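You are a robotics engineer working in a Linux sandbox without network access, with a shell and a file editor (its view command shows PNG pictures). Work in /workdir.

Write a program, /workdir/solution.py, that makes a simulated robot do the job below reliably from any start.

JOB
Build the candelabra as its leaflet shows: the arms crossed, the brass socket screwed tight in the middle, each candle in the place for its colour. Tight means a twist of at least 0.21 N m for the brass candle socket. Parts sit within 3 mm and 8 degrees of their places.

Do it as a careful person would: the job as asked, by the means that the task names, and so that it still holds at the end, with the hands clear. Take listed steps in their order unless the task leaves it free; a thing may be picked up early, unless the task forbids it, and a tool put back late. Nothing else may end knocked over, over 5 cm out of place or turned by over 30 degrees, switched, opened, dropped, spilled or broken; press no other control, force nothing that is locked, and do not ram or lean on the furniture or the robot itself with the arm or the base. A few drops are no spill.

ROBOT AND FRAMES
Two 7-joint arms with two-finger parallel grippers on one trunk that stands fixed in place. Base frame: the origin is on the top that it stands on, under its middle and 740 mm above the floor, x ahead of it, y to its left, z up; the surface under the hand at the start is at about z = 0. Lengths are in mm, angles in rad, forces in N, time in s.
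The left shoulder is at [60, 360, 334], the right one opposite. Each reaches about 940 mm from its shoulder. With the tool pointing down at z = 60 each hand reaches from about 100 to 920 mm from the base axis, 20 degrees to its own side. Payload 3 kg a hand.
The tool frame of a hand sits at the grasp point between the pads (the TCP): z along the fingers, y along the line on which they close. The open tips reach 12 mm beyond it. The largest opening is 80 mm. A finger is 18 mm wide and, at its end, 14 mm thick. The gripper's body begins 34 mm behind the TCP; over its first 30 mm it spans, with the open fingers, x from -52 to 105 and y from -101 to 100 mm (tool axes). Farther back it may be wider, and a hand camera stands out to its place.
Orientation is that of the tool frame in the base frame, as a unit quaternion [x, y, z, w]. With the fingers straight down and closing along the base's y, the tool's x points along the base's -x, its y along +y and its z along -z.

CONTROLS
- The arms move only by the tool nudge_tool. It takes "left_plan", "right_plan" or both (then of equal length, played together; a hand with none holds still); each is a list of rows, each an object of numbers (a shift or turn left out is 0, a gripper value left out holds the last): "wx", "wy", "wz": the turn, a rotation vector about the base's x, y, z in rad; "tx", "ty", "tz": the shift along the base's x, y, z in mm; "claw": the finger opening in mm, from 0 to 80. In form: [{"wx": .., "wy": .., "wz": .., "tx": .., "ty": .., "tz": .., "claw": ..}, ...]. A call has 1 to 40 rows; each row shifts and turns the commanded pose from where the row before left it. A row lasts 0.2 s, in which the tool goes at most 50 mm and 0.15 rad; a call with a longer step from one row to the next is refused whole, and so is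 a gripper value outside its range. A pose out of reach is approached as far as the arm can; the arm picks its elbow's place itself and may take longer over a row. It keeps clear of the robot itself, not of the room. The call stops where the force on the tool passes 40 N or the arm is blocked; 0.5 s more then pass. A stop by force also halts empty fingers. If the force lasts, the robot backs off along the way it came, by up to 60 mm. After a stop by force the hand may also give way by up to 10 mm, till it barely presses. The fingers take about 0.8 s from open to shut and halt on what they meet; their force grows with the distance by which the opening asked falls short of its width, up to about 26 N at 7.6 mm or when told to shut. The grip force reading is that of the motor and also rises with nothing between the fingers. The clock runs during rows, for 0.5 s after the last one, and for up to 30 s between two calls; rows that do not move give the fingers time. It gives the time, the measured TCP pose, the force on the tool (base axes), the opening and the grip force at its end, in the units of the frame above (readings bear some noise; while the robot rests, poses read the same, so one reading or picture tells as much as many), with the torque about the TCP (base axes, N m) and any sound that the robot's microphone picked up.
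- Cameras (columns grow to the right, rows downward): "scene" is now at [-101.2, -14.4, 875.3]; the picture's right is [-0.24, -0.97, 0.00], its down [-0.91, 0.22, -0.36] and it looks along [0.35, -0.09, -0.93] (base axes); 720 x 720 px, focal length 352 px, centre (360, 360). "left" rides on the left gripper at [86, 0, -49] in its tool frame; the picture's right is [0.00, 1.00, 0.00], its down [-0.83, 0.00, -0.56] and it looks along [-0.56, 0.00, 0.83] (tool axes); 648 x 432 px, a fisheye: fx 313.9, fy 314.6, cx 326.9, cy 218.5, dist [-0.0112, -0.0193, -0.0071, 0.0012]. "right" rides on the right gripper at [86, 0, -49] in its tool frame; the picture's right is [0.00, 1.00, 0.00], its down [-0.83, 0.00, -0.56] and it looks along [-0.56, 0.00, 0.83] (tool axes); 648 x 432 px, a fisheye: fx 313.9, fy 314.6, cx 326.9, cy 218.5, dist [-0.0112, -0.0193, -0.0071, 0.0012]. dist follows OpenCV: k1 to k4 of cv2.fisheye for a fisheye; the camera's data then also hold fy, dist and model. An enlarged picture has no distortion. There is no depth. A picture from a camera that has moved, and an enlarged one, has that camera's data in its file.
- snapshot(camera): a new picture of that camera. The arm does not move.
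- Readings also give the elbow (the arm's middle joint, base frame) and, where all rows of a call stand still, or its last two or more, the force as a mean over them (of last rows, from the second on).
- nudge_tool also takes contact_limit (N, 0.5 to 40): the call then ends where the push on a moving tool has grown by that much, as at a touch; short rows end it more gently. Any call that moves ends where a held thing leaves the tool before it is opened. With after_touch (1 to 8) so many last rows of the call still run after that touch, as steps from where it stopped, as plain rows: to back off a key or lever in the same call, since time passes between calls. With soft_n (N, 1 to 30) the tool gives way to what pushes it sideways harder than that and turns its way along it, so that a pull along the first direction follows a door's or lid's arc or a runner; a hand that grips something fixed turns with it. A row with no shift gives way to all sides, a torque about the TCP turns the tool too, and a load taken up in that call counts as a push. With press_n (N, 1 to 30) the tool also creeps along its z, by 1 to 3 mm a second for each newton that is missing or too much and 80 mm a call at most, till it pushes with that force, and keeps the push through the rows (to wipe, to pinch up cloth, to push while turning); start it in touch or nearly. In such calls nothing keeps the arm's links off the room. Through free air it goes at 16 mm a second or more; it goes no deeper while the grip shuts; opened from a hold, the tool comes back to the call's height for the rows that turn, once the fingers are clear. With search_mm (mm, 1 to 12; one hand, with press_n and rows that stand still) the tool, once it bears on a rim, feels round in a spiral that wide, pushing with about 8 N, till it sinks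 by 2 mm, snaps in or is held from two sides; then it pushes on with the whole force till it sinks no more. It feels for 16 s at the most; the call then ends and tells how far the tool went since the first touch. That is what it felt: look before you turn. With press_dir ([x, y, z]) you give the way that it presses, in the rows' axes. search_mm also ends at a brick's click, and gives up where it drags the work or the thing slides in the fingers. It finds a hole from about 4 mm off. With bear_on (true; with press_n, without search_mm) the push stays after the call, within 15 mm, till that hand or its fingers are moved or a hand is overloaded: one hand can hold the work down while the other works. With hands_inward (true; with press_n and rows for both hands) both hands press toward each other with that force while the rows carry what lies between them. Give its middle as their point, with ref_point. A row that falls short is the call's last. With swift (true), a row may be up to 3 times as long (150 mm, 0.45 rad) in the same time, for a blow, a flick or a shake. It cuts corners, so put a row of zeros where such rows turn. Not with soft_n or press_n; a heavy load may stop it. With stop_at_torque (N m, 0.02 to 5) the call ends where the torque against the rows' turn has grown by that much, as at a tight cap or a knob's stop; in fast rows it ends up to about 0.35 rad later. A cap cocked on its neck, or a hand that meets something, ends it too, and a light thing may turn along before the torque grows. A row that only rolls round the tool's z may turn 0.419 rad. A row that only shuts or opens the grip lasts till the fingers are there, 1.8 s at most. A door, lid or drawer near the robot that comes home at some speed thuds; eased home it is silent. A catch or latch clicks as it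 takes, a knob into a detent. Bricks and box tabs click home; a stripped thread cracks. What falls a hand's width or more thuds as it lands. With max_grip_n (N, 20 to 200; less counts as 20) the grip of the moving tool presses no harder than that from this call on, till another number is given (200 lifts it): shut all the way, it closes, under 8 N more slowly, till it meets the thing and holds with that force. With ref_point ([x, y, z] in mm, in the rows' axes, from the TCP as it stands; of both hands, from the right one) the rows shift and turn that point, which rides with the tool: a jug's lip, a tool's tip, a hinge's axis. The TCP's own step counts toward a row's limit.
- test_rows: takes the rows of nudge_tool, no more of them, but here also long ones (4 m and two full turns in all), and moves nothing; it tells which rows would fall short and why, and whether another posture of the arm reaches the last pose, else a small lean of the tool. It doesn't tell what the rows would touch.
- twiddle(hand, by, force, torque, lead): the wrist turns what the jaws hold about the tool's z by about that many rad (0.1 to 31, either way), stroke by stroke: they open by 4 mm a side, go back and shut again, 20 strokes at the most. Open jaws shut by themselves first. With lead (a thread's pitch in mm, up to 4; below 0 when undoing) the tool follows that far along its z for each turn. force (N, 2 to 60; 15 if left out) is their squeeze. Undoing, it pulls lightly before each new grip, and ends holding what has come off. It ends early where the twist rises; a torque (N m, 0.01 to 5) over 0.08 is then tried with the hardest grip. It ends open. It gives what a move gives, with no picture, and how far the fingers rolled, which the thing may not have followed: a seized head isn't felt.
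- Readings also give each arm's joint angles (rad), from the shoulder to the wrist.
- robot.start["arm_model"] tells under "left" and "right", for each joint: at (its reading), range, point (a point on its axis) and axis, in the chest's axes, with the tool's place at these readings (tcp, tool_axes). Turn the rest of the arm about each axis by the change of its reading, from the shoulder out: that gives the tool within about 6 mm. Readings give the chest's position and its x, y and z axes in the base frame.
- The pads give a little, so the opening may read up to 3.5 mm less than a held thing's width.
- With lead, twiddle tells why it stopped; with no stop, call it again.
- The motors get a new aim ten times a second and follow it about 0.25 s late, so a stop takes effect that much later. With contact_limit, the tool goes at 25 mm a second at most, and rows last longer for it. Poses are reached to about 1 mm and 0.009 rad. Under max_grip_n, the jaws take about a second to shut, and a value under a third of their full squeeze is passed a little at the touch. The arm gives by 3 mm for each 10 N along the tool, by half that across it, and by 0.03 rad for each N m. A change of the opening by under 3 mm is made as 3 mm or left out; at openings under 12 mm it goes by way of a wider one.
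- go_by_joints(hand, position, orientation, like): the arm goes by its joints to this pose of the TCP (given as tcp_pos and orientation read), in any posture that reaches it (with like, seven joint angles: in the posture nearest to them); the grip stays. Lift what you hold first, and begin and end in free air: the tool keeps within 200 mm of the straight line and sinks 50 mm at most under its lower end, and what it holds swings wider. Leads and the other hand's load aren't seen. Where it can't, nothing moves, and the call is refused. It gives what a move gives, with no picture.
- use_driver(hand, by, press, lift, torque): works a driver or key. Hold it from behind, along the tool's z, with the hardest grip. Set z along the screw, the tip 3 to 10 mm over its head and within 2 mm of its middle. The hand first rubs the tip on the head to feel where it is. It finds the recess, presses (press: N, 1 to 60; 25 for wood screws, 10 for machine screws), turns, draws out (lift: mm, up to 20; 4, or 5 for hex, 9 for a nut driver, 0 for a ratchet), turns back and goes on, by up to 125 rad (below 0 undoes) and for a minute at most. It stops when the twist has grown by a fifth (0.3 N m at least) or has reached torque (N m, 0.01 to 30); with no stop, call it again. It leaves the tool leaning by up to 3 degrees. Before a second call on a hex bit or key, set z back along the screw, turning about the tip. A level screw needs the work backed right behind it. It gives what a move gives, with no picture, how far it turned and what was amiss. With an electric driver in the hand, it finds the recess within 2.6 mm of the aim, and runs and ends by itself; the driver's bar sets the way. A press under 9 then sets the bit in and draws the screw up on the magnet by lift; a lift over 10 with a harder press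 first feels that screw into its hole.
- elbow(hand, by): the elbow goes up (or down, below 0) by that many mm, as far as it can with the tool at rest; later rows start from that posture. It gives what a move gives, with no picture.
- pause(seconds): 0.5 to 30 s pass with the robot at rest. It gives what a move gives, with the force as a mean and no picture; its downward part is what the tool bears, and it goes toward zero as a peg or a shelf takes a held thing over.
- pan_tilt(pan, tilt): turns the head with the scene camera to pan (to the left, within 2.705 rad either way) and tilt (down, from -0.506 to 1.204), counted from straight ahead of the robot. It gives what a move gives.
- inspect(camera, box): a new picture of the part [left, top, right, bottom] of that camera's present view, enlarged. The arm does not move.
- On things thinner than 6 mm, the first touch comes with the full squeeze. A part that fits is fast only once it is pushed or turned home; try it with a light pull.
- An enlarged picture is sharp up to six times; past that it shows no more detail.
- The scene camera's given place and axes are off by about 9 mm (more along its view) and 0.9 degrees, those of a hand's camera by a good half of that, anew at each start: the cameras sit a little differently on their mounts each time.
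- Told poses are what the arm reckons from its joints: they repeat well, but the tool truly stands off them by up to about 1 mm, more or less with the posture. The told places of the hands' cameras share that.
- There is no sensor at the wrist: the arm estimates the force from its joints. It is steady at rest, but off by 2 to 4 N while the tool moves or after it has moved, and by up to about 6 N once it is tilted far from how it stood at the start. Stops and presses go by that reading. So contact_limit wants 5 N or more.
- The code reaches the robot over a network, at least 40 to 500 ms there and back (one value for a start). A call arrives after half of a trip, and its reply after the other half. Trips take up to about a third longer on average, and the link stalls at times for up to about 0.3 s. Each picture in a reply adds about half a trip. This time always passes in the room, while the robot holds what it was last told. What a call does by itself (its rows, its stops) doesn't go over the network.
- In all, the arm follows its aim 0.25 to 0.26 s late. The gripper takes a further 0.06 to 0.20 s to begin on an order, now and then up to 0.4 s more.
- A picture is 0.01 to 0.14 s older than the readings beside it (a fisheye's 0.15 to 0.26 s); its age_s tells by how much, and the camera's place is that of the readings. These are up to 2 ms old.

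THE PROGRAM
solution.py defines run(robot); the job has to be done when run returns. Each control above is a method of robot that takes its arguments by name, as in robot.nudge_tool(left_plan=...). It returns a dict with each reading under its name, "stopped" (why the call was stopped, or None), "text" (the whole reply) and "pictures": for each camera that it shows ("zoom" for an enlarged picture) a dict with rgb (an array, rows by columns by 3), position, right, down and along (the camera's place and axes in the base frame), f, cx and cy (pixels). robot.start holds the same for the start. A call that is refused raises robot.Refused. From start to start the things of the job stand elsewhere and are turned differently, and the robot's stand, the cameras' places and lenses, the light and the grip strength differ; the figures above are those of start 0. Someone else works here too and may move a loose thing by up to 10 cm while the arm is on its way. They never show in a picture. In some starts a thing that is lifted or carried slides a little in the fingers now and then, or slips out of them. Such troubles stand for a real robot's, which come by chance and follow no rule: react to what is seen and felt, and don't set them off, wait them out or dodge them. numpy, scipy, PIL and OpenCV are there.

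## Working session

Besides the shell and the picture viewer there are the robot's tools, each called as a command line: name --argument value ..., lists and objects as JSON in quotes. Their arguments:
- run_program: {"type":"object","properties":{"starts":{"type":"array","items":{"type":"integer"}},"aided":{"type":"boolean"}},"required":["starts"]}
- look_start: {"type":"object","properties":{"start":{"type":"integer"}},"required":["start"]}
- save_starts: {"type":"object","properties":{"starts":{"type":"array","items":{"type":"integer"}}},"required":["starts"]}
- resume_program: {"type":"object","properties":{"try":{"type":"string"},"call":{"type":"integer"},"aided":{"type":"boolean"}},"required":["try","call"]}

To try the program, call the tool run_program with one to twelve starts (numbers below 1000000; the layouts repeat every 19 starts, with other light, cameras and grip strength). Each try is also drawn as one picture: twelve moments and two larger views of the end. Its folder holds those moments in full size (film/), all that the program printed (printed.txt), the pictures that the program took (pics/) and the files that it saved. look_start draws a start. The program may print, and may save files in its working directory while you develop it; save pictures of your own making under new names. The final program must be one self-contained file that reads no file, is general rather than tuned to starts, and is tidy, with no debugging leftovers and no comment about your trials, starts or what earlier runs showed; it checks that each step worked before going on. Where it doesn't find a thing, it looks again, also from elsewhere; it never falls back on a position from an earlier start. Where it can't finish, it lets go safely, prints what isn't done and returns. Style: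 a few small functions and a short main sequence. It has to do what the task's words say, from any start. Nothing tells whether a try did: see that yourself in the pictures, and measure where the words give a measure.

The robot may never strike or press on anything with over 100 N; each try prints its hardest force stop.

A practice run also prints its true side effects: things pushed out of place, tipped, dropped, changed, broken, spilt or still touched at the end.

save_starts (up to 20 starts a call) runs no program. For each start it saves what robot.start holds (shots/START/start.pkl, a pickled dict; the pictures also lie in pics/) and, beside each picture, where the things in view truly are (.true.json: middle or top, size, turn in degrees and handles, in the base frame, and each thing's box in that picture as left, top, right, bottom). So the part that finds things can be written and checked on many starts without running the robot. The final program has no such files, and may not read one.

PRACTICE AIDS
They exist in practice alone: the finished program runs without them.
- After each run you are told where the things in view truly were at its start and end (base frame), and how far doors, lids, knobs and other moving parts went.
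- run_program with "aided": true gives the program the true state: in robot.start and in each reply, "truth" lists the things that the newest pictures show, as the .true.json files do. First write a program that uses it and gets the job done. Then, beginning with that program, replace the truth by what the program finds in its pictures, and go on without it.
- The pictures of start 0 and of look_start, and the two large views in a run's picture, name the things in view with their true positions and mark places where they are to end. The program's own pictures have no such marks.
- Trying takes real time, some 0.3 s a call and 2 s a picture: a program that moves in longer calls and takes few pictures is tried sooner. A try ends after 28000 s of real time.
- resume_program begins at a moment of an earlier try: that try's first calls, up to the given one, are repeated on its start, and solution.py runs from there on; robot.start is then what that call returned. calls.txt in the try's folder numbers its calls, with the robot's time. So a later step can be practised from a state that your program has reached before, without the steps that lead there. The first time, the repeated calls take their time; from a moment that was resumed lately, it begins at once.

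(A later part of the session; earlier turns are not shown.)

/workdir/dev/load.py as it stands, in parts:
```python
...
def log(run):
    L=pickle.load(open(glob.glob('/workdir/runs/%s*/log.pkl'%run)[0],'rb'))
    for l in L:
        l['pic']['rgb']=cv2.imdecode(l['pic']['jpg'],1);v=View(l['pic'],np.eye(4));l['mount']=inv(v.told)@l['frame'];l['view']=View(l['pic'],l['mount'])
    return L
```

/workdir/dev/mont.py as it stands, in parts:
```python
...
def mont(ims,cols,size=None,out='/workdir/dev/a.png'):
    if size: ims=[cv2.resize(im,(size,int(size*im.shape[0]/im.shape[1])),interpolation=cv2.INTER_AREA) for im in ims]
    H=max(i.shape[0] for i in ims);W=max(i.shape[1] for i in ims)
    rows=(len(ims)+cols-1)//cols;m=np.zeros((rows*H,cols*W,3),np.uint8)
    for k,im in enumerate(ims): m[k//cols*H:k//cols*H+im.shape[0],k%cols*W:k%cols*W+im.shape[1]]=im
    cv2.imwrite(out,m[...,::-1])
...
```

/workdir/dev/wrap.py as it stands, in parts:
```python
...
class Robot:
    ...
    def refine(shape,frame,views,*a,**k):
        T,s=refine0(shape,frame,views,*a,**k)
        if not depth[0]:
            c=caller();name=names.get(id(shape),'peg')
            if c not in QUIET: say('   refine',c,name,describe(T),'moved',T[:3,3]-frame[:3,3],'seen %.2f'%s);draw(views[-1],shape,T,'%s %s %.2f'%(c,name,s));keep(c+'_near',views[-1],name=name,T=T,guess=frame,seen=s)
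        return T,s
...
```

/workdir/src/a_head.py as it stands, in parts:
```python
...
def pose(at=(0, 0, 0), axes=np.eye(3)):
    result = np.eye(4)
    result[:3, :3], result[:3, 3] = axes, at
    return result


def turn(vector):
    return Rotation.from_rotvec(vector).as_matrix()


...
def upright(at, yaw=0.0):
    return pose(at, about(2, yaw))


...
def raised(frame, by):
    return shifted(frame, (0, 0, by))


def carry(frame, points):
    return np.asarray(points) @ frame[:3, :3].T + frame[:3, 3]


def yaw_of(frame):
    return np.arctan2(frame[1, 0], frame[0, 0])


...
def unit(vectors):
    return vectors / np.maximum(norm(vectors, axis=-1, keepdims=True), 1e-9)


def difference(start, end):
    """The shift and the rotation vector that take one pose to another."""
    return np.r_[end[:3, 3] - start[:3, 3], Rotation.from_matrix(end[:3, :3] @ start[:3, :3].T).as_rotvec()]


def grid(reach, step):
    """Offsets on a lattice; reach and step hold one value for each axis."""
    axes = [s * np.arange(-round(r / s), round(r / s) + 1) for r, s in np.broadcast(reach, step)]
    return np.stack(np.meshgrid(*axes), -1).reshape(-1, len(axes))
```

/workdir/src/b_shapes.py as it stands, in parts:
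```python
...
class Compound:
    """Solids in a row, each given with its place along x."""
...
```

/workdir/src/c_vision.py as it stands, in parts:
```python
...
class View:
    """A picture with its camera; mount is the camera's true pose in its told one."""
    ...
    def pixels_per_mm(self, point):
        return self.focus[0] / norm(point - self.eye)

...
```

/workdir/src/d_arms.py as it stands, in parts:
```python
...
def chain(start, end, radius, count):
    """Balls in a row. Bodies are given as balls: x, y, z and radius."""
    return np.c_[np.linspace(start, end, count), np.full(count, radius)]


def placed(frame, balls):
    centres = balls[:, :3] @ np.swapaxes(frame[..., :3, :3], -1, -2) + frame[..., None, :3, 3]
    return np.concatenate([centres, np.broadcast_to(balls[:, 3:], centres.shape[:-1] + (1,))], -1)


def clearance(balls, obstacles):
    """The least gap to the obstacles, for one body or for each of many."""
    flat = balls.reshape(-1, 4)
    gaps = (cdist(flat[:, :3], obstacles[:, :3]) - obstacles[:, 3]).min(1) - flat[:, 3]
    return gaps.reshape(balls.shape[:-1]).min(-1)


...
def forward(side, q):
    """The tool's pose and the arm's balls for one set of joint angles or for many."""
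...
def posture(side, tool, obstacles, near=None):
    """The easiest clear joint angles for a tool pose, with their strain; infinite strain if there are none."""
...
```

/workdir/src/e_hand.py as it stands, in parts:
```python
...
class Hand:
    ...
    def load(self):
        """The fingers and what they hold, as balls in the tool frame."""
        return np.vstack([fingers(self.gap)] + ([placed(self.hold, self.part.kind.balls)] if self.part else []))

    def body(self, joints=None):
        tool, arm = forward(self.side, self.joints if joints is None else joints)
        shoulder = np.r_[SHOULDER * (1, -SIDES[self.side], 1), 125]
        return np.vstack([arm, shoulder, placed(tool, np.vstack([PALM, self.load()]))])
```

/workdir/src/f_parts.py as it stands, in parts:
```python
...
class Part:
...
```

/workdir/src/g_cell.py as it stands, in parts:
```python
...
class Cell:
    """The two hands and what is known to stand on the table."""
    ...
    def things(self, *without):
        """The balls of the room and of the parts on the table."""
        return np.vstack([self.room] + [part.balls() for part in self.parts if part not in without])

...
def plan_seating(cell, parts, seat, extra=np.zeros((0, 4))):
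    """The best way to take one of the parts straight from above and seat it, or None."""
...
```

```bash
cd /workdir; cat dev/wrap.py dev/load.py dev/mont.py dev/cal.py; cat runs/009_start0/log.txt | tail -40
```

```text
"""development wrapper: loads src/, logs calls and fits"""
import glob,time,pickle,os,traceback,numpy as np,cv2
np.set_printoptions(suppress=True,precision=2,linewidth=220)
G={'__name__':'sol'}
import sys,types
mod=types.ModuleType('sol');sys.modules['sol']=mod;G=mod.__dict__
for f in sorted(glob.glob('/workdir/src/*.py')): exec(compile(open(f).read(),f,'exec'),G)
S=types.SimpleNamespace(n=0,t=0,out=None,t0=time.time(),views=0,fits=[])
def say(*a):
    if S.out is None: S.out=open('log.txt','w')
    print('%4d %6.1f|'%(S.n,S.t),*a,file=S.out,flush=True)
class Robot:
    def __init__(s,robot): s.r=robot;s.start=robot.start;s.Refused=robot.Refused
    def __getattr__(s,name):
        def call(**k):
            side=k.get('hand') or next((h for h in('left','right') if h+'_plan' in k),None) or getattr(s,'last')
            s.__dict__['last']=side
            d={a:(np.round(b,2).tolist() if isinstance(b,(list,float)) else b) for a,b in k.items() if not a.endswith('_plan') and a not in('hand','orientation','like')}
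            if side and side+'_plan' in k:
                P=k[side+'_plan'];d['rows']=len(P);d['by']=np.array([sum(r.get(c,0) for r in P) for c in('tx','ty','tz','wx','wy','wz')])
                if any('claw' in r for r in P): d['claw']=[round(r['claw'],1) for r in P if 'claw' in r][-1]
            try: r=getattr(s.r,name)(**k)
            except s.r.Refused as e: S.n+=1;say(name,side,d,'REFUSED',e);raise
            S.n+=1;S.t=r.get('time',S.t)
            for p in (r.get('pictures') or {}).values(): p['n']=S.n
            extra=[l for l in r['text'].split('\n') if l and not l.startswith(('left_','right_','chest','head','time'))]
            if name in('inspect','snapshot'): return r
            if 'time' in r and side: say(name[:5],side[0],' '.join('%s=%s'%kv for kv in d.items()),'->',r[side+'_tcp_pos'],'F',r[side+'_ft_force'],'T',r[side+'_wrist_torque'],'gap',r[side+'_finger_gap'],r[side+'_finger_force'],
                ('q %s'%np.array(r[side+'_joint angles'])) if name in('go_by_joints','twiddle') else '',('STOPPED '+str(r['stopped'])) if r['stopped'] else '',' / '.join(extra))
            else: say(name,side,d,' / '.join(extra)[:300])
            return r
        return call
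    last=None
V=G['View'];init=V.__init__
def vinit(s,p,m): init(s,p,m);s.n=p.get('n',0);s.picture=p
V.__init__=vinit
def draw(view,shape,frame,name):
    im=view.rgb.copy()
    for u in G['model_edges'](shape,frame,view)[2]: cv2.circle(im,(int(u[0]*16),int(u[1]*16)),20,(0,255,0),-1,cv2.LINE_AA,4)
    cv2.putText(im,'%d %s'%(view.n,name),(5,28),0,.9,(255,255,0),2);os.makedirs('ov',exist_ok=True);S.views+=1
    cv2.imwrite('ov/%04d_%d.jpg'%(view.n,S.views),im[...,::-1])
def describe(T): return '%s yaw %.3f lean %.3f'%(T[:3,3],G['yaw_of'](T),G['lean_of'](T))
def keep(tag,view,**k):
    S.fits.append(dict(tag=tag,pic=view.picture,frame=view.frame,**k))
def save():
    for f in S.fits:
        p=f['pic']
        if 'jpg' not in p: p['jpg']=cv2.imencode('.jpg',p['rgb'],[1,97,cv2.IMWRITE_JPEG_SAMPLING_FACTOR,cv2.IMWRITE_JPEG_SAMPLING_FACTOR_444])[1]
    for f in S.fits: f['pic']={k:v for k,v in f['pic'].items() if k!='rgb'}
    pickle.dump(S.fits,open('log.pkl','wb'))
def guarded(main):
    def run(robot):
        try: main(Robot(robot))
        except Exception: say(traceback.format_exc());print(traceback.format_exc()[-600:])
        finally: say('real',round(time.time()-S.t0),'cpu',round(time.process_time()));save()
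    return run
def trace():
    fit0,refine0=G['fit'],G['refine'];depth=[0]
    names={id(v.shape):k for k,v in G.items() if isinstance(v,G['Kind'])}
    def caller():
        f=sys._getframe(2)
        while f.f_code.co_name in('measure','<listcomp>','<genexpr>'): f=f.f_back
        return f.f_code.co_name
    def fit(shape,frames,view,*a,**k):
        depth[0]+=1;T,s=fit0(shape,frames,view,*a,**k);depth[0]-=1;c=caller();name=names.get(id(shape),'peg')
        if c not in QUIET:
            say('   fit',c,name,'pic',view.n,describe(T),'moved',T[:3,3]-frames[0][:3,3],'seen %.2f'%s);draw(view,shape,T,'%s %s %.2f'%(c,name,s));keep(c,view,name=name,T=T,guess=frames[0],seen=s)
        return T,s
    def refine(shape,frame,views,*a,**k):
        T,s=refine0(shape,frame,views,*a,**k)
        if not depth[0]:
            c=caller();name=names.get(id(shape),'peg')
            if c not in QUIET: say('   refine',c,name,describe(T),'moved',T[:3,3]-frame[:3,3],'seen %.2f'%s);draw(views[-1],shape,T,'%s %s %.2f'%(c,name,s));keep(c+'_near',views[-1],name=name,T=T,guess=frame,seen=s)
        return T,s
    G['fit'],G['refine']=fit,refine
QUIET={'identify','find_leaflet'}
trace()
import glob,sys,pickle,numpy as np,cv2,types
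sys.path.insert(0,'/workdir/dev')
from mont import mont
np.set_printoptions(suppress=True,precision=2,linewidth=170)
for f in sorted(glob.glob('/workdir/src/*.py')): exec(compile(open(f).read(),f,'exec'),globals())
def overlay(view,items,size=None,crop=None):
    im=view.rgb.copy()
    for (shape,frame),col in zip(items,[(0,255,0),(255,0,255),(255,255,0),(0,255,255)]*9):
        for u in model_edges(shape,frame,view)[2]: cv2.circle(im,(int(u[0]*16),int(u[1]*16)),24,col,-1,cv2.LINE_AA,4)
    return im
def mountof(m): return pose(m[:3],turn(m[3:]))
def log(run):
    L=pickle.load(open(glob.glob('/workdir/runs/%s*/log.pkl'%run)[0],'rb'))
    for l in L:
        l['pic']['rgb']=cv2.imdecode(l['pic']['jpg'],1);v=View(l['pic'],np.eye(4));l['mount']=inv(v.told)@l['frame'];l['view']=View(l['pic'],l['mount'])
    return L
import sys,pickle,cv2,numpy as np
def mont(ims,cols,size=None,out='/workdir/dev/a.png'):
    if size: ims=[cv2.resize(im,(size,int(size*im.shape[0]/im.shape[1])),interpolation=cv2.INTER_AREA) for im in ims]
    H=max(i.shape[0] for i in ims);W=max(i.shape[1] for i in ims)
    rows=(len(ims)+cols-1)//cols;m=np.zeros((rows*H,cols*W,3),np.uint8)
    for k,im in enumerate(ims): m[k//cols*H:k//cols*H+im.shape[0],k%cols*W:k%cols*W+im.shape[1]]=im
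    cv2.imwrite(out,m[...,::-1])
if __name__=='__main__':
    L=pickle.load(open(sys.argv[1]+'/log.pkl','rb'))
    mont([l['pic']['rgb'] for l in L if l['tag'] in sys.argv[4:]],int(sys.argv[2]),int(sys.argv[3]))
from load import *
PAN=Turned([(23,0),(23,9)],[(23,9),(21.6,9),(4.5,3)],[(4.5,0),(4.5,3),(21.6,3.5),(21.6,9)])
L=pickle.load(open('/workdir/runs/007_start0/log.pkl','rb'))
import time
for it,m in enumerate([np.zeros(6)]):
    obs=[]
    for l in L:
        if l['tag']!='pan':continue
        v=View(l['pic'],mountof(m));t=time.time()
        X=np.array([179,-148,0.]);ray=unit(X-v.eye)
        off=(grid((14,14,0),.7)[:,None]+np.arange(-12,13,4)[:,None]*ray).reshape(-1,3)
        T,s=fit(PAN,[upright(X)],v,off,[9,9,9,0,0,0],blur_mm=.5)
        obs.append((v.told,carry(inv(v.frame),carry(T,[0,0,7]))));print(T[:3,3],round(s,2),round(time.time()-t,2))
def res(x):
    M=mountof(x[:6]);out=[]
    for told,c in obs:
        e=carry(inv(told@M),np.r_[x[6:8],7])-c;r=unit(c);out.append(e-.9*r*(e@r))
    return np.concatenate(out)
r=least_squares(res,np.r_[np.zeros(6),179,-148]);print(r.x*[1,1,1,1e3,1e3,1e3,1,1]);print(r.fun.reshape(-1,3))
M=mountof(r.x[:6]);np.save('/workdir/dev/mL0.npy',M)
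print([round((carry(inv(told@M),np.r_[r.x[6:8],7])-c)@unit(c),2) for told,c in obs])
   1    1.8| nudge r rows=6 by=[-100.    0.  100.    0.    0.    0.] -> [492.3, -301.6, 392.5] F [0.6, -1.5, 0.8] T [0.31, 0.14, 0.03] gap 79.9 0.1   right joints allow a turn about the tool's z of: [2.094, -4.712]
   1    1.8| ===== long bead
   2    3.1| nudge l rows=1 by=[0 0 0 0 0 0] claw=42.0 -> [522.4, 184.2, 339.5] F [-0.1, 0.0, -0.1] T [-0.02, -0.03, -0.02] gap 42.1 0.1   left joints allow a turn about the tool's z of: [4.014, -1.745]
   3    5.7| go_by r position=[370.72, -794.5, 584.69] -> [370.2, -794.8, 584.6] F [0.5, -0.3, 2.5] T [0.29, 0.27, 0.16] gap 79.9 0.1 q [-0.93 -0.5  -0.02  2.35 -0.01  0.3   0.01]  
   4    9.3| go_by l position=[403.29, 792.6, 357.48] -> [404.3, 792.5, 358.1] F [2.1, -1.2, 0.2] T [-0.04, 0.2, -0.2] gap 42.1 0.0 q [-0.67  0.   -0.23  2.    0.    1.15  0.  ]  
   5   12.5| go_by l position=[590.64, 559.44, 222.39] -> [590.5, 559.3, 222.3] F [1.6, -1.1, 0.6] T [-0.09, 0.05, 0.01] gap 42.1 0.0 q [ 0.35  0.14 -0.72  2.35 -1.26  0.34  0.06]  
   6   15.4| go_by l position=[294.0, 277.0, 124.0] -> [293.5, 277.5, 124.5] F [2.2, -0.9, -0.5] T [0.15, 0.29, 0.01] gap 42.1 0.0 q [ 1.69  0.3  -1.55  2.72 -2.48 -0.51  0.07]  
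   7   17.3| go_by l position=[294.0, 277.0, 74.0] -> [294.4, 277.0, 74.4] F [1.8, 0.3, -0.3] T [-0.06, 0.12, -0.04] gap 42.1 0.1 q [ 1.    0.27 -0.84  2.7  -2.48 -0.33  0.07]  
   8   18.3| pause l seconds=0.5 -> [294.2, 277.0, 74.4] F [1.7, 0.2, -0.1] T [-0.06, 0.12, -0.03] gap 42.1 0.0   
   9   18.3|    fit locate LONG_BEAD pic 9 [293.63 276.65  -0.33] yaw 0.000 lean 0.000 moved [-0.37 -0.35 -0.33] seen 0.78
  10   19.6| nudge l rows=2 by=[ -0.37  -0.35 -28.33   0.     0.     0.  ] -> [293.1, 276.6, 45.7] F [1.2, -0.2, 1.3] T [0.02, 0.13, -0.09] gap 42.1 0.1   left joints allow a turn about the tool's z of: [4.014, -1.92]
  11   21.1| nudge l contact_limit=10 rows=5 by=[  0.   0. -22.   0.   0.   0.] -> [293.1, 276.5, 23.2] F [-0.1, -0.8, 1.7] T [0.07, 0.11, -0.15] gap 42.1 0.2   left joints allow a turn about the tool's z of: [4.014, -2.967]
  12   22.8| nudge l rows=1 by=[0 0 0 0 0 0] claw=0.0 -> [293.2, 276.5, 23.3] F [0.0, -0.8, 1.7] T [0.07, 0.11, -0.16] gap 24.8 25.8   left joints allow a turn about the tool's z of: [4.014, -2.967]
  13   24.2| nudge l rows=4 by=[ 0.  0. 45.  0.  0.  0.] -> [292.8, 277.1, 68.2] F [1.2, 0.1, -0.8] T [-0.05, 0.14, -0.19] gap 24.8 26.1   left joints allow a turn about the tool's z of: [4.014, -1.92]
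  13   24.2| Traceback (most recent call last):
  File "/workdir/dev/wrap.py", line 53, in run
    try: main(Robot(robot))
         ~~~~^^^^^^^^^^^^^^
  File "solution.py", line 20, in main
    take(cell,move);put_on(cell,move,seat)
                    ~~~~~~^^^^^^^^^^^^^^^^
  File "/workdir/src/h_work.py", line 88, in put_on
    travel(cell, hand, move.put, raised(move.goal @ move.grasp, seat.entry - seat.drop + 75))
    ~~~~~~^^^^^^^^^^^^^^^^^^^^^^^^^^^^^^^^^^^^^^^^^^^^^^^^^^^^^^^^^^^^^^^^^^^^^^^^^^^^^^^^^^^
  File "/workdir/src/g_cell.py", line 37, in travel
    way = route(mover.side, mover.joints, end, obstacles, mover.load())
  File "/workdir/src/d_arms.py", line 123, in route
    raise Setback('no clear way for the %s arm' % side)
sol.Setback: no clear way for the left arm

  13   24.2| real 15 cpu 2
```

```bash
cd /workdir; cat > dev/t4.py <<'E'
from load import *
class Rb:
    start=pickle.load(open('/workdir/shots/0/start.pkl','rb'))
cell=Cell(Rb);L,R=cell.hands;r=np.radians
cell.room=np.vstack([TRUNK,chain((440,50,60),(464,245,60),45,6),chain((560,-200,60),(560,-560,60),50,8),chain((620,-200,200),(620,-560,200),70,8),[(1e7+690,0,0,1e7)]])
P=lambda k,x,y,a=0:Part(k,upright((x,y,0),r(a)))
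cell.foot=P(FOOT,365,-228,-72)
cell.parts=[cell.foot,P(LONG_BEAD,294,277),P(ROUND_BEAD,251,-154),P(LONG_ARM,254,0,-6),P(SHORT_ARM,567,180,-128),P(COLLAR,514,-45),P(PAN,179,-148),P(PAN,177,-228),P(PAN,204,-335),P(SILVER_SOCKET,576,-143),P(SILVER_SOCKET,429,-392),P(SILVER_SOCKET,331,-403)]
moves0=moves
moves=lambda cell,hand,*a:moves0(cell,hand,*a) if hand.side=='left' else []
m=plan_seating(cell,[cell.parts[1]],STEPS[0]);print(m.pick,m.put,m.cost)
R.joints=PARKED;L.joints=np.array([1,.27,-.84,2.7,-2.48,-.33,.07]);L.part=cell.parts[1];L.hold=inv(m.grasp);L.gap=25
obs=np.vstack([TABLE,cell.things(L.part),R.body()])
for q in (L.joints,m.put):
    tool,arm=forward('left',q);b=np.concatenate([arm,placed(tool,np.vstack([PALM,L.load()]))]);g=cdist(b[:,:3],obs[:,:3])-obs[:,3]-b[:,3:]
    i,j=np.unravel_index(g.argmin(),g.shape);print(tool[:3,3],g.min(),i,b[i],j,obs[j])
    for lift in (50,110,180,280):
        q=posture('left',raised(tool,lift),obs,q)[0];print(lift,q)
        if q is None:break
for q in [np.array([swing, 0, 0, 2.0, 0, 1.15, roll]) for swing in (-0.9, 0, 0.9) for roll in (-2, 0)]:
    tool,arm=forward('left',q);print(q,tool[:3,3],clearance(np.concatenate([arm,placed(tool,np.vstack([PALM,L.load()]))]),obs))
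E
cd dev; python t4.py
```

```text
[ 1.22  0.74  0.    1.68 -0.    0.73 -0.09] [ 0.4  -0.53  0.    2.87  0.    0.8   0.09] 1.15484881840707
[293.52 275.66  74.14] 31.266705814713674 7 [ 75.85 335.31 440.01  85.  ] 35 [ 60. 360. 250.  76.]
50 [ 1.67  0.29 -1.51  2.71 -2.51 -0.51  0.11]
110 None
[365. 228. 233.] 26.348039181590252 7 [  8.87 381.89 428.9   85.  ] 35 [ 60. 360. 250.  76.]
50 [ 0.4  -0.63  0.    2.8   0.    0.97  0.09]
110 [ 0.4  -0.7   0.    2.68  0.    1.16  0.09]
180 [ 0.4  -0.73  0.    2.52  0.    1.35  0.09]
280 [ 0.4  -0.69  0.    2.24  0.    1.59  0.09]
[-0.9   0.    0.    2.    0.    1.15 -2.  ] [403.29 792.6  357.48] 33.0
[-0.9   0.    0.    2.    0.    1.15  0.  ] [403.29 792.6  357.48] 33.0
[ 0.    0.    0.    2.    0.    1.15 -2.  ] [612.26 360.   357.48] -21.856007495895028
[0.   0.   0.   2.   0.   1.15 0.  ] [612.26 360.   357.48] 19.119337923824787
[ 0.9   0.    0.    2.    0.    1.15 -2.  ] [403.29 -72.6  357.48] 33.0
[0.9  0.   0.   2.   0.   1.15 0.  ] [403.29 -72.6  357.48] 33.0
```

View /workdir/start0/pics/000_scene.png

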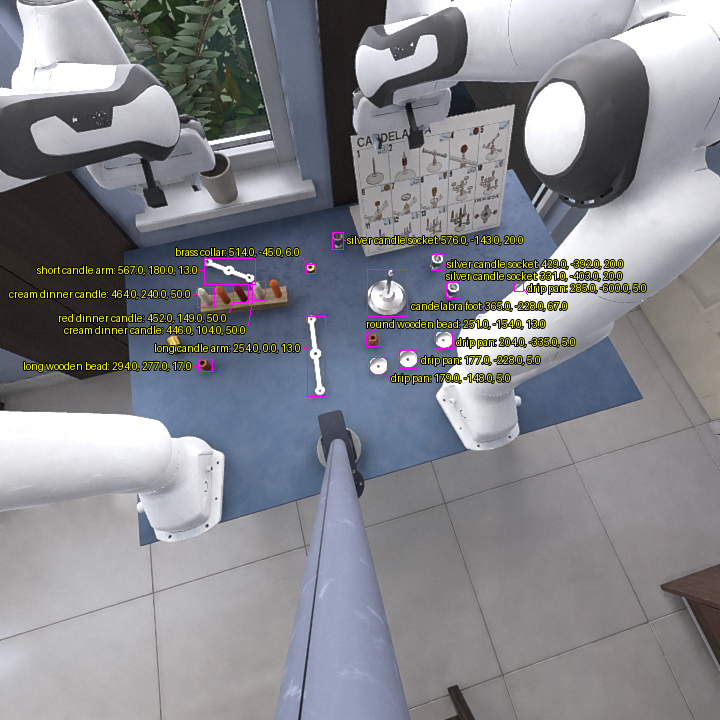

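```bash
cd /workdir/dev; cat > t5.py <<'E'
from load import *
L=log('008')
for l in L:
    v=l['view'];print(l['tag'],v.eye,v.frame[:3,2],v.rgb.shape,'ppm %.1f'%v.pixels_per_mm(np.array([365,-228,20])))
mont([l['view'].rgb for l in L if l['tag']=='foot'],5,300)
M=np.load('mL0.npy');print(difference(np.eye(4),M)*[1,1,1,1e3,1e3,1e3])
import json,glob
P={}
for s in range(19):
    for f in glob.glob(f'/workdir/shots/{s}/pics/*.true.json'):
        d=json.load(open(f))
        if s==0 and 'scene' in f: print(str(d)[:700])
E
python t5.py | cut -c1-800; sed -n 1,68p ex.py | head -30
```

```text
stem [ 420.41 -168.52  226.56] [-0.38 -0.42 -0.83] (648, 648, 3) ppm 8.2
foot [ 420.41 -168.52  226.56] [-0.38 -0.42 -0.83] (648, 648, 3) ppm 3.2
stem [ 377.95 -147.15  226.07] [-0.08 -0.56 -0.83] (648, 648, 3) ppm 8.2
foot [ 377.95 -147.15  226.07] [-0.08 -0.56 -0.83] (648, 648, 3) ppm 3.1
stem [ 329.68 -153.88  225.97] [ 0.25 -0.5  -0.83] (648, 648, 3) ppm 8.2
foot [ 329.68 -153.88  225.97] [ 0.25 -0.5  -0.83] (648, 648, 3) ppm 3.1
stem [ 294.47 -186.39  226.57] [ 0.49 -0.27 -0.83] (648, 648, 3) ppm 8.2
foot [ 294.47 -186.39  226.57] [ 0.49 -0.27 -0.83] (648, 648, 3) ppm 3.1
stem [ 283.22 -233.86  226.18] [ 0.56  0.05 -0.83] (648, 648, 3) ppm 8.2
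foot [ 283.22 -233.86  226.18] [ 0.56  0.05 -0.83] (648, 648, 3) ppm 3.1
stem [ 368.48 -231.2   241.85] [ 0.25 -0.5  -0.83] (648, 648, 3) ppm 5.9
foot [ 368.48 -231.2   241.85] [ 0.25 -0.5  -0.83] (648, 648, 3) ppm 2.8
stem [ 329.28 -154.39  311.27] [ 0.25 -0.5  -0.83] (648, 648, 3) ppm 5.9
foot [ 329.28 -154.39  311.27] [ 0.25 -0.5  -0.83] (648, 648, 3) ppm 3.3
stem [ 380.7  -212.62  271.86] [-0.37 -0.42 -0.83] (648, 648, 3) ppm 5.8
foot [ 380.7  -212.62  271.86] [-0.37 -0.42 -0.83] (648, 648, 3) ppm 2.9
stem [ 224.04 -240.16  271.75] [ 0.56  0.06 -0.83] (648, 648, 3) ppm 6.2
foot [ 224.04 -240.16  271.75] [ 0.56  0.06 -0.83] (648, 648, 3) ppm 3.7
pan [ 249.37 -106.78  122.88] [-0.48 -0.29 -0.83] (648, 648, 3) ppm 7.6
pan [ 176.14 -126.24  158.85] [ 0.12 -0.54 -0.83] (648, 648, 3) ppm 4.9
pan [  97.7  -137.98  123.68] [ 0.56 -0.06 -0.83] (648, 648, 3) ppm 5.0
rbead [ 321.49 -113.3   121.27] [-0.48 -0.29 -0.83] (648, 648, 3) ppm 11.2
rbead [ 249.74 -142.33  216.27] [ 0.12 -0.55 -0.83] (648, 648, 3) ppm 5.4
rbead [ 169.4  -143.8   121.18] [ 0.56 -0.06 -0.83] (648, 648, 3) ppm 7.5
rbead [234.54 -73.92 216.18] [ 0.12 -0.55 -0.83] (648, 648, 3) ppm 6.2
larm [319.7   47.22 104.37] [-0.45 -0.34 -0.83] (648, 648, 3) ppm 4.4
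larm [252.55  11.82 129.17] [ 0.15 -0.54 -0.83] (648, 648, 3) ppm 3.4
larm [173.32  10.7  104.45] [ 0.55 -0.06 -0.83] (648, 648, 3) ppm 4.1
larm [201.73 -62.3  154.27] [ 0.35  0.44 -0.83] (648, 648, 3) ppm 6.6
end [419.4   37.01 119.96] [-0.45 -0.33 -0.83] (648, 648, 3) ppm 6.3
end [351.54   1.02 145.07] [ 0.15 -0.54 -0.83] (648, 648, 3) ppm 5.1
end [272.41  -0.52 120.77] [ 0.56 -0.06 -0.83] (648, 648, 3) ppm 6.9
end [301.42 -72.7  170.07] [ 0.35  0.44 -0.83] (648, 648, 3) ppm 8.0
collar [579.5    1.91 104.76] [-0.45 -0.33 -0.83] (648, 648, 3) ppm 5.6
collar [512.26 -33.59 129.65] [ 0.15 -0.54 -0.83] (648, 648, 3) ppm 5.0
collar [433.1  -34.8  104.28] [ 0.56 -0.06 -0.83] (648, 648, 3) ppm 8.2
collar [ 462.05 -106.69  154.75] [ 0.35  0.43 -0.83] (648, 648, 3) ppm 8.8
[ 1.86  5.79 -0.25  1.93 -1.71  4.46]
{'time_s': 0.0, 'things': [{'name': 'candelabra foot', 'centre': [365.0, -228.0, 67.0], 'size': [110.0, 110.0, 134.0], 'yaw': -72.0, 'tilt': 0, 'foot_top_z': [0.0, 134.0], 'box': [367, 269, 407, 316]}, {'name': 'long wooden bead', 'centre': [294.0, 277.0, 17.0], 'size': [26.0, 26.0, 34.0], 'yaw': -40.0, 'tilt': 0, 'foot_top_z': [0.0, 34.0], 'box': [198, 359, 212, 371]}, {'name': 'long candle arm', 'centre': [254.0, 0.0, 13.0], 'size': [224.0, 27.0, 25.0], 'yaw': -6.0, 'tilt': 0, 'foot_top_z': [0.0, 25.0], 'box': [307, 316, 325, 396]}, {'name': 'round wooden bead', 'centre': [251.0, -154.0, 13.0], 'size': [33.0, 33.0, 26.0], 'yaw': 72.0, 'tilt': 0, 'foot_top_z': [0.0, 26.0], 'box': [366, 333,
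"""helpers for exploration runs"""
import numpy as np, pickle, cv2, time
from scipy.spatial.transform import Rotation as Rot
DOWN=np.array([[-1.,0,0],[0,1,0],[0,0,-1]])
def ori(h,tilt=0.):
    return Rot.from_euler('z',h).as_matrix()@Rot.from_euler('y',-tilt).as_matrix()@DOWN
def project(p,X):
    X=np.atleast_2d(X)-p['position']
    c=np.stack([X@p['right'],X@p['down'],X@p['along']],1)
    if p.get('model')=='fisheye':
        r=np.hypot(c[:,0],c[:,1]);th=np.arctan2(r,c[:,2]);k=p['dist']
        d=th*(1+k[0]*th**2+k[1]*th**4+k[2]*th**6+k[3]*th**8)/np.maximum(r,1e-9)
        return np.stack([p['cx']+p['f']*c[:,0]*d,p['cy']+p['fy']*c[:,1]*d],1)
    return np.stack([p['cx']+p['f']*c[:,0]/c[:,2],p['cy']+p['f']*c[:,1]/c[:,2]],1)
class Ex:
    def __init__(s,robot):
        s.robot=robot;s.r=dict(robot.start);s.log=[];s.out=open('log.txt','w');s.n=0
        s.fish={h:robot.start['pictures'][h] for h in('left','right')} if robot.start.get('pictures') else {}
    def say(s,*a): print(*a,file=s.out,flush=True)
    def call(s,name,**k):
        r=getattr(s.robot,name)(**k);s.n+=1
        if 'time' in r: s.r=r
        return r
    def pose(s,h): return np.array(s.r[h+'_tcp_pos']),Rot.from_quat(s.r[h+'_orientation']).as_matrix()
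    def heading(s,h):
        R=s.pose(h)[1];y=R[:,1];return np.arctan2(-y[0],y[1])
    def go(s,h,p,R=None,claw=None,step=40,via=None,hold=0,**k):
        p0,R0=s.pose(h);R=R0 if R is None else R
        w=Rot.from_matrix(R@R0.T).as_rotvec();d=np.array(p)-p0
        n=int(max(1,np.ceil(np.linalg.norm(d)/step),np.ceil(np.linalg.norm(w)/.14)))
```

View /workdir/dev/a.png

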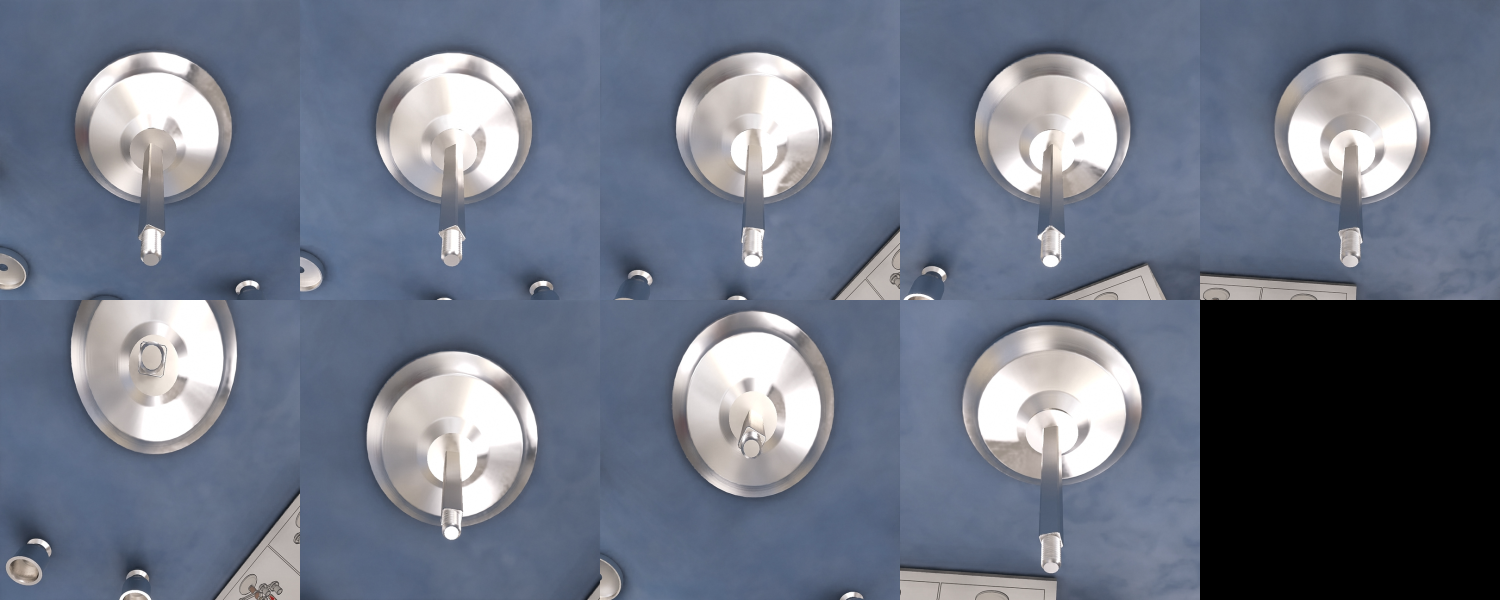

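```bash
cd /workdir/dev; cat > t5.py <<'E'
from load import *
import time
L=[l for l in log('008') if l['tag']=='foot']
ROUND_FOOT=Compound((BASE,0),(THREAD,0))
def adjusted(mount,frame,sights):
    marks=np.array([(0,0,8),(0,0,130)])
    def misfit(x):
        errors=[x[:3]/6,x[3:6]/0.01,(x[6:]-frame[:2,3])/20]
        for told,seen in sights:
            want=carry(seen,marks);miss=carry(inv(told@pose(x[:3],turn(x[3:6]))),marks+(*x[6:],0))-want
            ray=unit(want)
            errors.append((miss-0.8*ray*(miss*ray).sum(1,keepdims=True)).ravel()/0.25)
        return np.concatenate(errors)
    r=least_squares(misfit,np.r_[difference(np.eye(4),mount),frame[:2,3]],loss='soft_l1',x_scale='jac');x=r.x
    return pose(x[:3],turn(x[3:6])),upright((*x[6:],0),yaw_of(frame)),r.fun[8:]*.25
rng=np.random.default_rng(1)
for use in ([6,0,4,2,7,8],[6,0,4,2,7,8],[6,0,4,2,7,8],[6,0,4],[6,1,3,5],range(9)):
    E=pose(rng.normal(0,3,3),turn(rng.normal(0,.005,3)))
    mount=np.eye(4);frame=upright((365+rng.normal(0,8),-228+rng.normal(0,8),0));sights=[];pics=[];t=time.time()
    for n in use:
        p=dict(L[n]['pic']);T=View(p,np.eye(4)).told@inv(E);p.update(position=T[:3,3],right=T[:3,0],down=T[:3,1],along=T[:3,2]);pics.append(p)
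        view=View(p,mount)
        found,seen=fit(ROUND_FOOT,[raised(frame,z) for z in(0,-7,7)],view,grid((28,28,0),1.4),(9,9,9,.015,.015,0),blur_mm=.9)
        found,seen=refine(ROUND_FOOT,found,[view],(9,9,9,.015,.015,0))
        sights.append((view.told,inv(view.frame)@found));mount,frame,res=adjusted(mount,frame,sights)
        print('%.2f'%seen,end=' ')
    print('\n',difference(np.eye(4),inv(E)@mount)*[1,1,1,1e3,1e3,1e3],frame[:2,3],'rms %.2f'%res.std(),round(time.time()-t,1))
    sights=[]
    for p in pics:
        view=View(p,mount);found,seen=refine(ROUND_FOOT,frame,[view],(3,3,3,.01,.01,0));sights.append((view.told,inv(view.frame)@found));print('%.2f'%seen,end=' ')
    mount,frame,res=adjusted(mount,frame,sights)
    print('\n',difference(np.eye(4),inv(E)@mount)*[1,1,1,1e3,1e3,1e3],frame[:2,3],'rms %.2f'%res.std())
E
python t5.py
```

```text
0.56 0.57 0.61 0.56 0.60 0.52 
 [ 1.78  5.43 -0.12  1.15 -0.38  3.79] [ 364.96 -227.59] rms 0.10 1.6
0.55 0.56 0.60 0.57 0.59 0.52 
 [ 1.77  5.44 -0.12  1.17 -0.33  3.83] [ 364.96 -227.6 ] rms 0.10
0.55 0.57 0.61 0.56 0.60 0.53 
 [ 1.75  5.4  -0.13  1.01 -0.21  3.68] [ 364.96 -227.58] rms 0.09 2.0
0.56 0.56 0.60 0.57 0.59 0.52 
 [ 1.74  5.41 -0.14  1.01 -0.17  3.73] [ 364.96 -227.59] rms 0.10
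0.57 0.57 0.61 0.57 0.59 0.52 
 [ 1.77  5.42 -0.12  1.08 -0.35  3.87] [ 364.96 -227.59] rms 0.10 1.9
0.55 0.56 0.60 0.57 0.59 0.52 
 [ 1.76  5.43 -0.12  1.11 -0.32  3.9 ] [ 364.96 -227.6 ] rms 0.10
0.56 0.57 0.61 
 [ 1.69  5.33 -0.4   0.72  0.62  1.42] [ 364.83 -227.61] rms 0.07 1.0
0.56 0.56 0.61 
 [ 1.69  5.33 -0.42  0.73  0.6   1.41] [ 364.83 -227.61] rms 0.07
0.55 0.58 0.60 0.66 
 [ 2.14  5.   -0.56  0.02 -1.69  7.35] [ 365.15 -227.25] rms 0.09 1.3
0.55 0.58 0.60 0.66 
 [ 2.12  5.   -0.54  0.02 -1.65  7.3 ] [ 365.15 -227.26] rms 0.09
0.57 0.58 0.56 0.60 0.61 0.68 0.57 0.59 0.53 
 [ 1.54  5.53 -0.    1.93  0.87  3.22] [ 364.95 -227.52] rms 0.16 2.6
0.56 0.58 0.57 0.60 0.60 0.75 0.56 0.60 0.52 
 [ 1.76  5.41 -0.14  1.16 -0.33  4.45] [ 364.99 -227.57] rms 0.11
```

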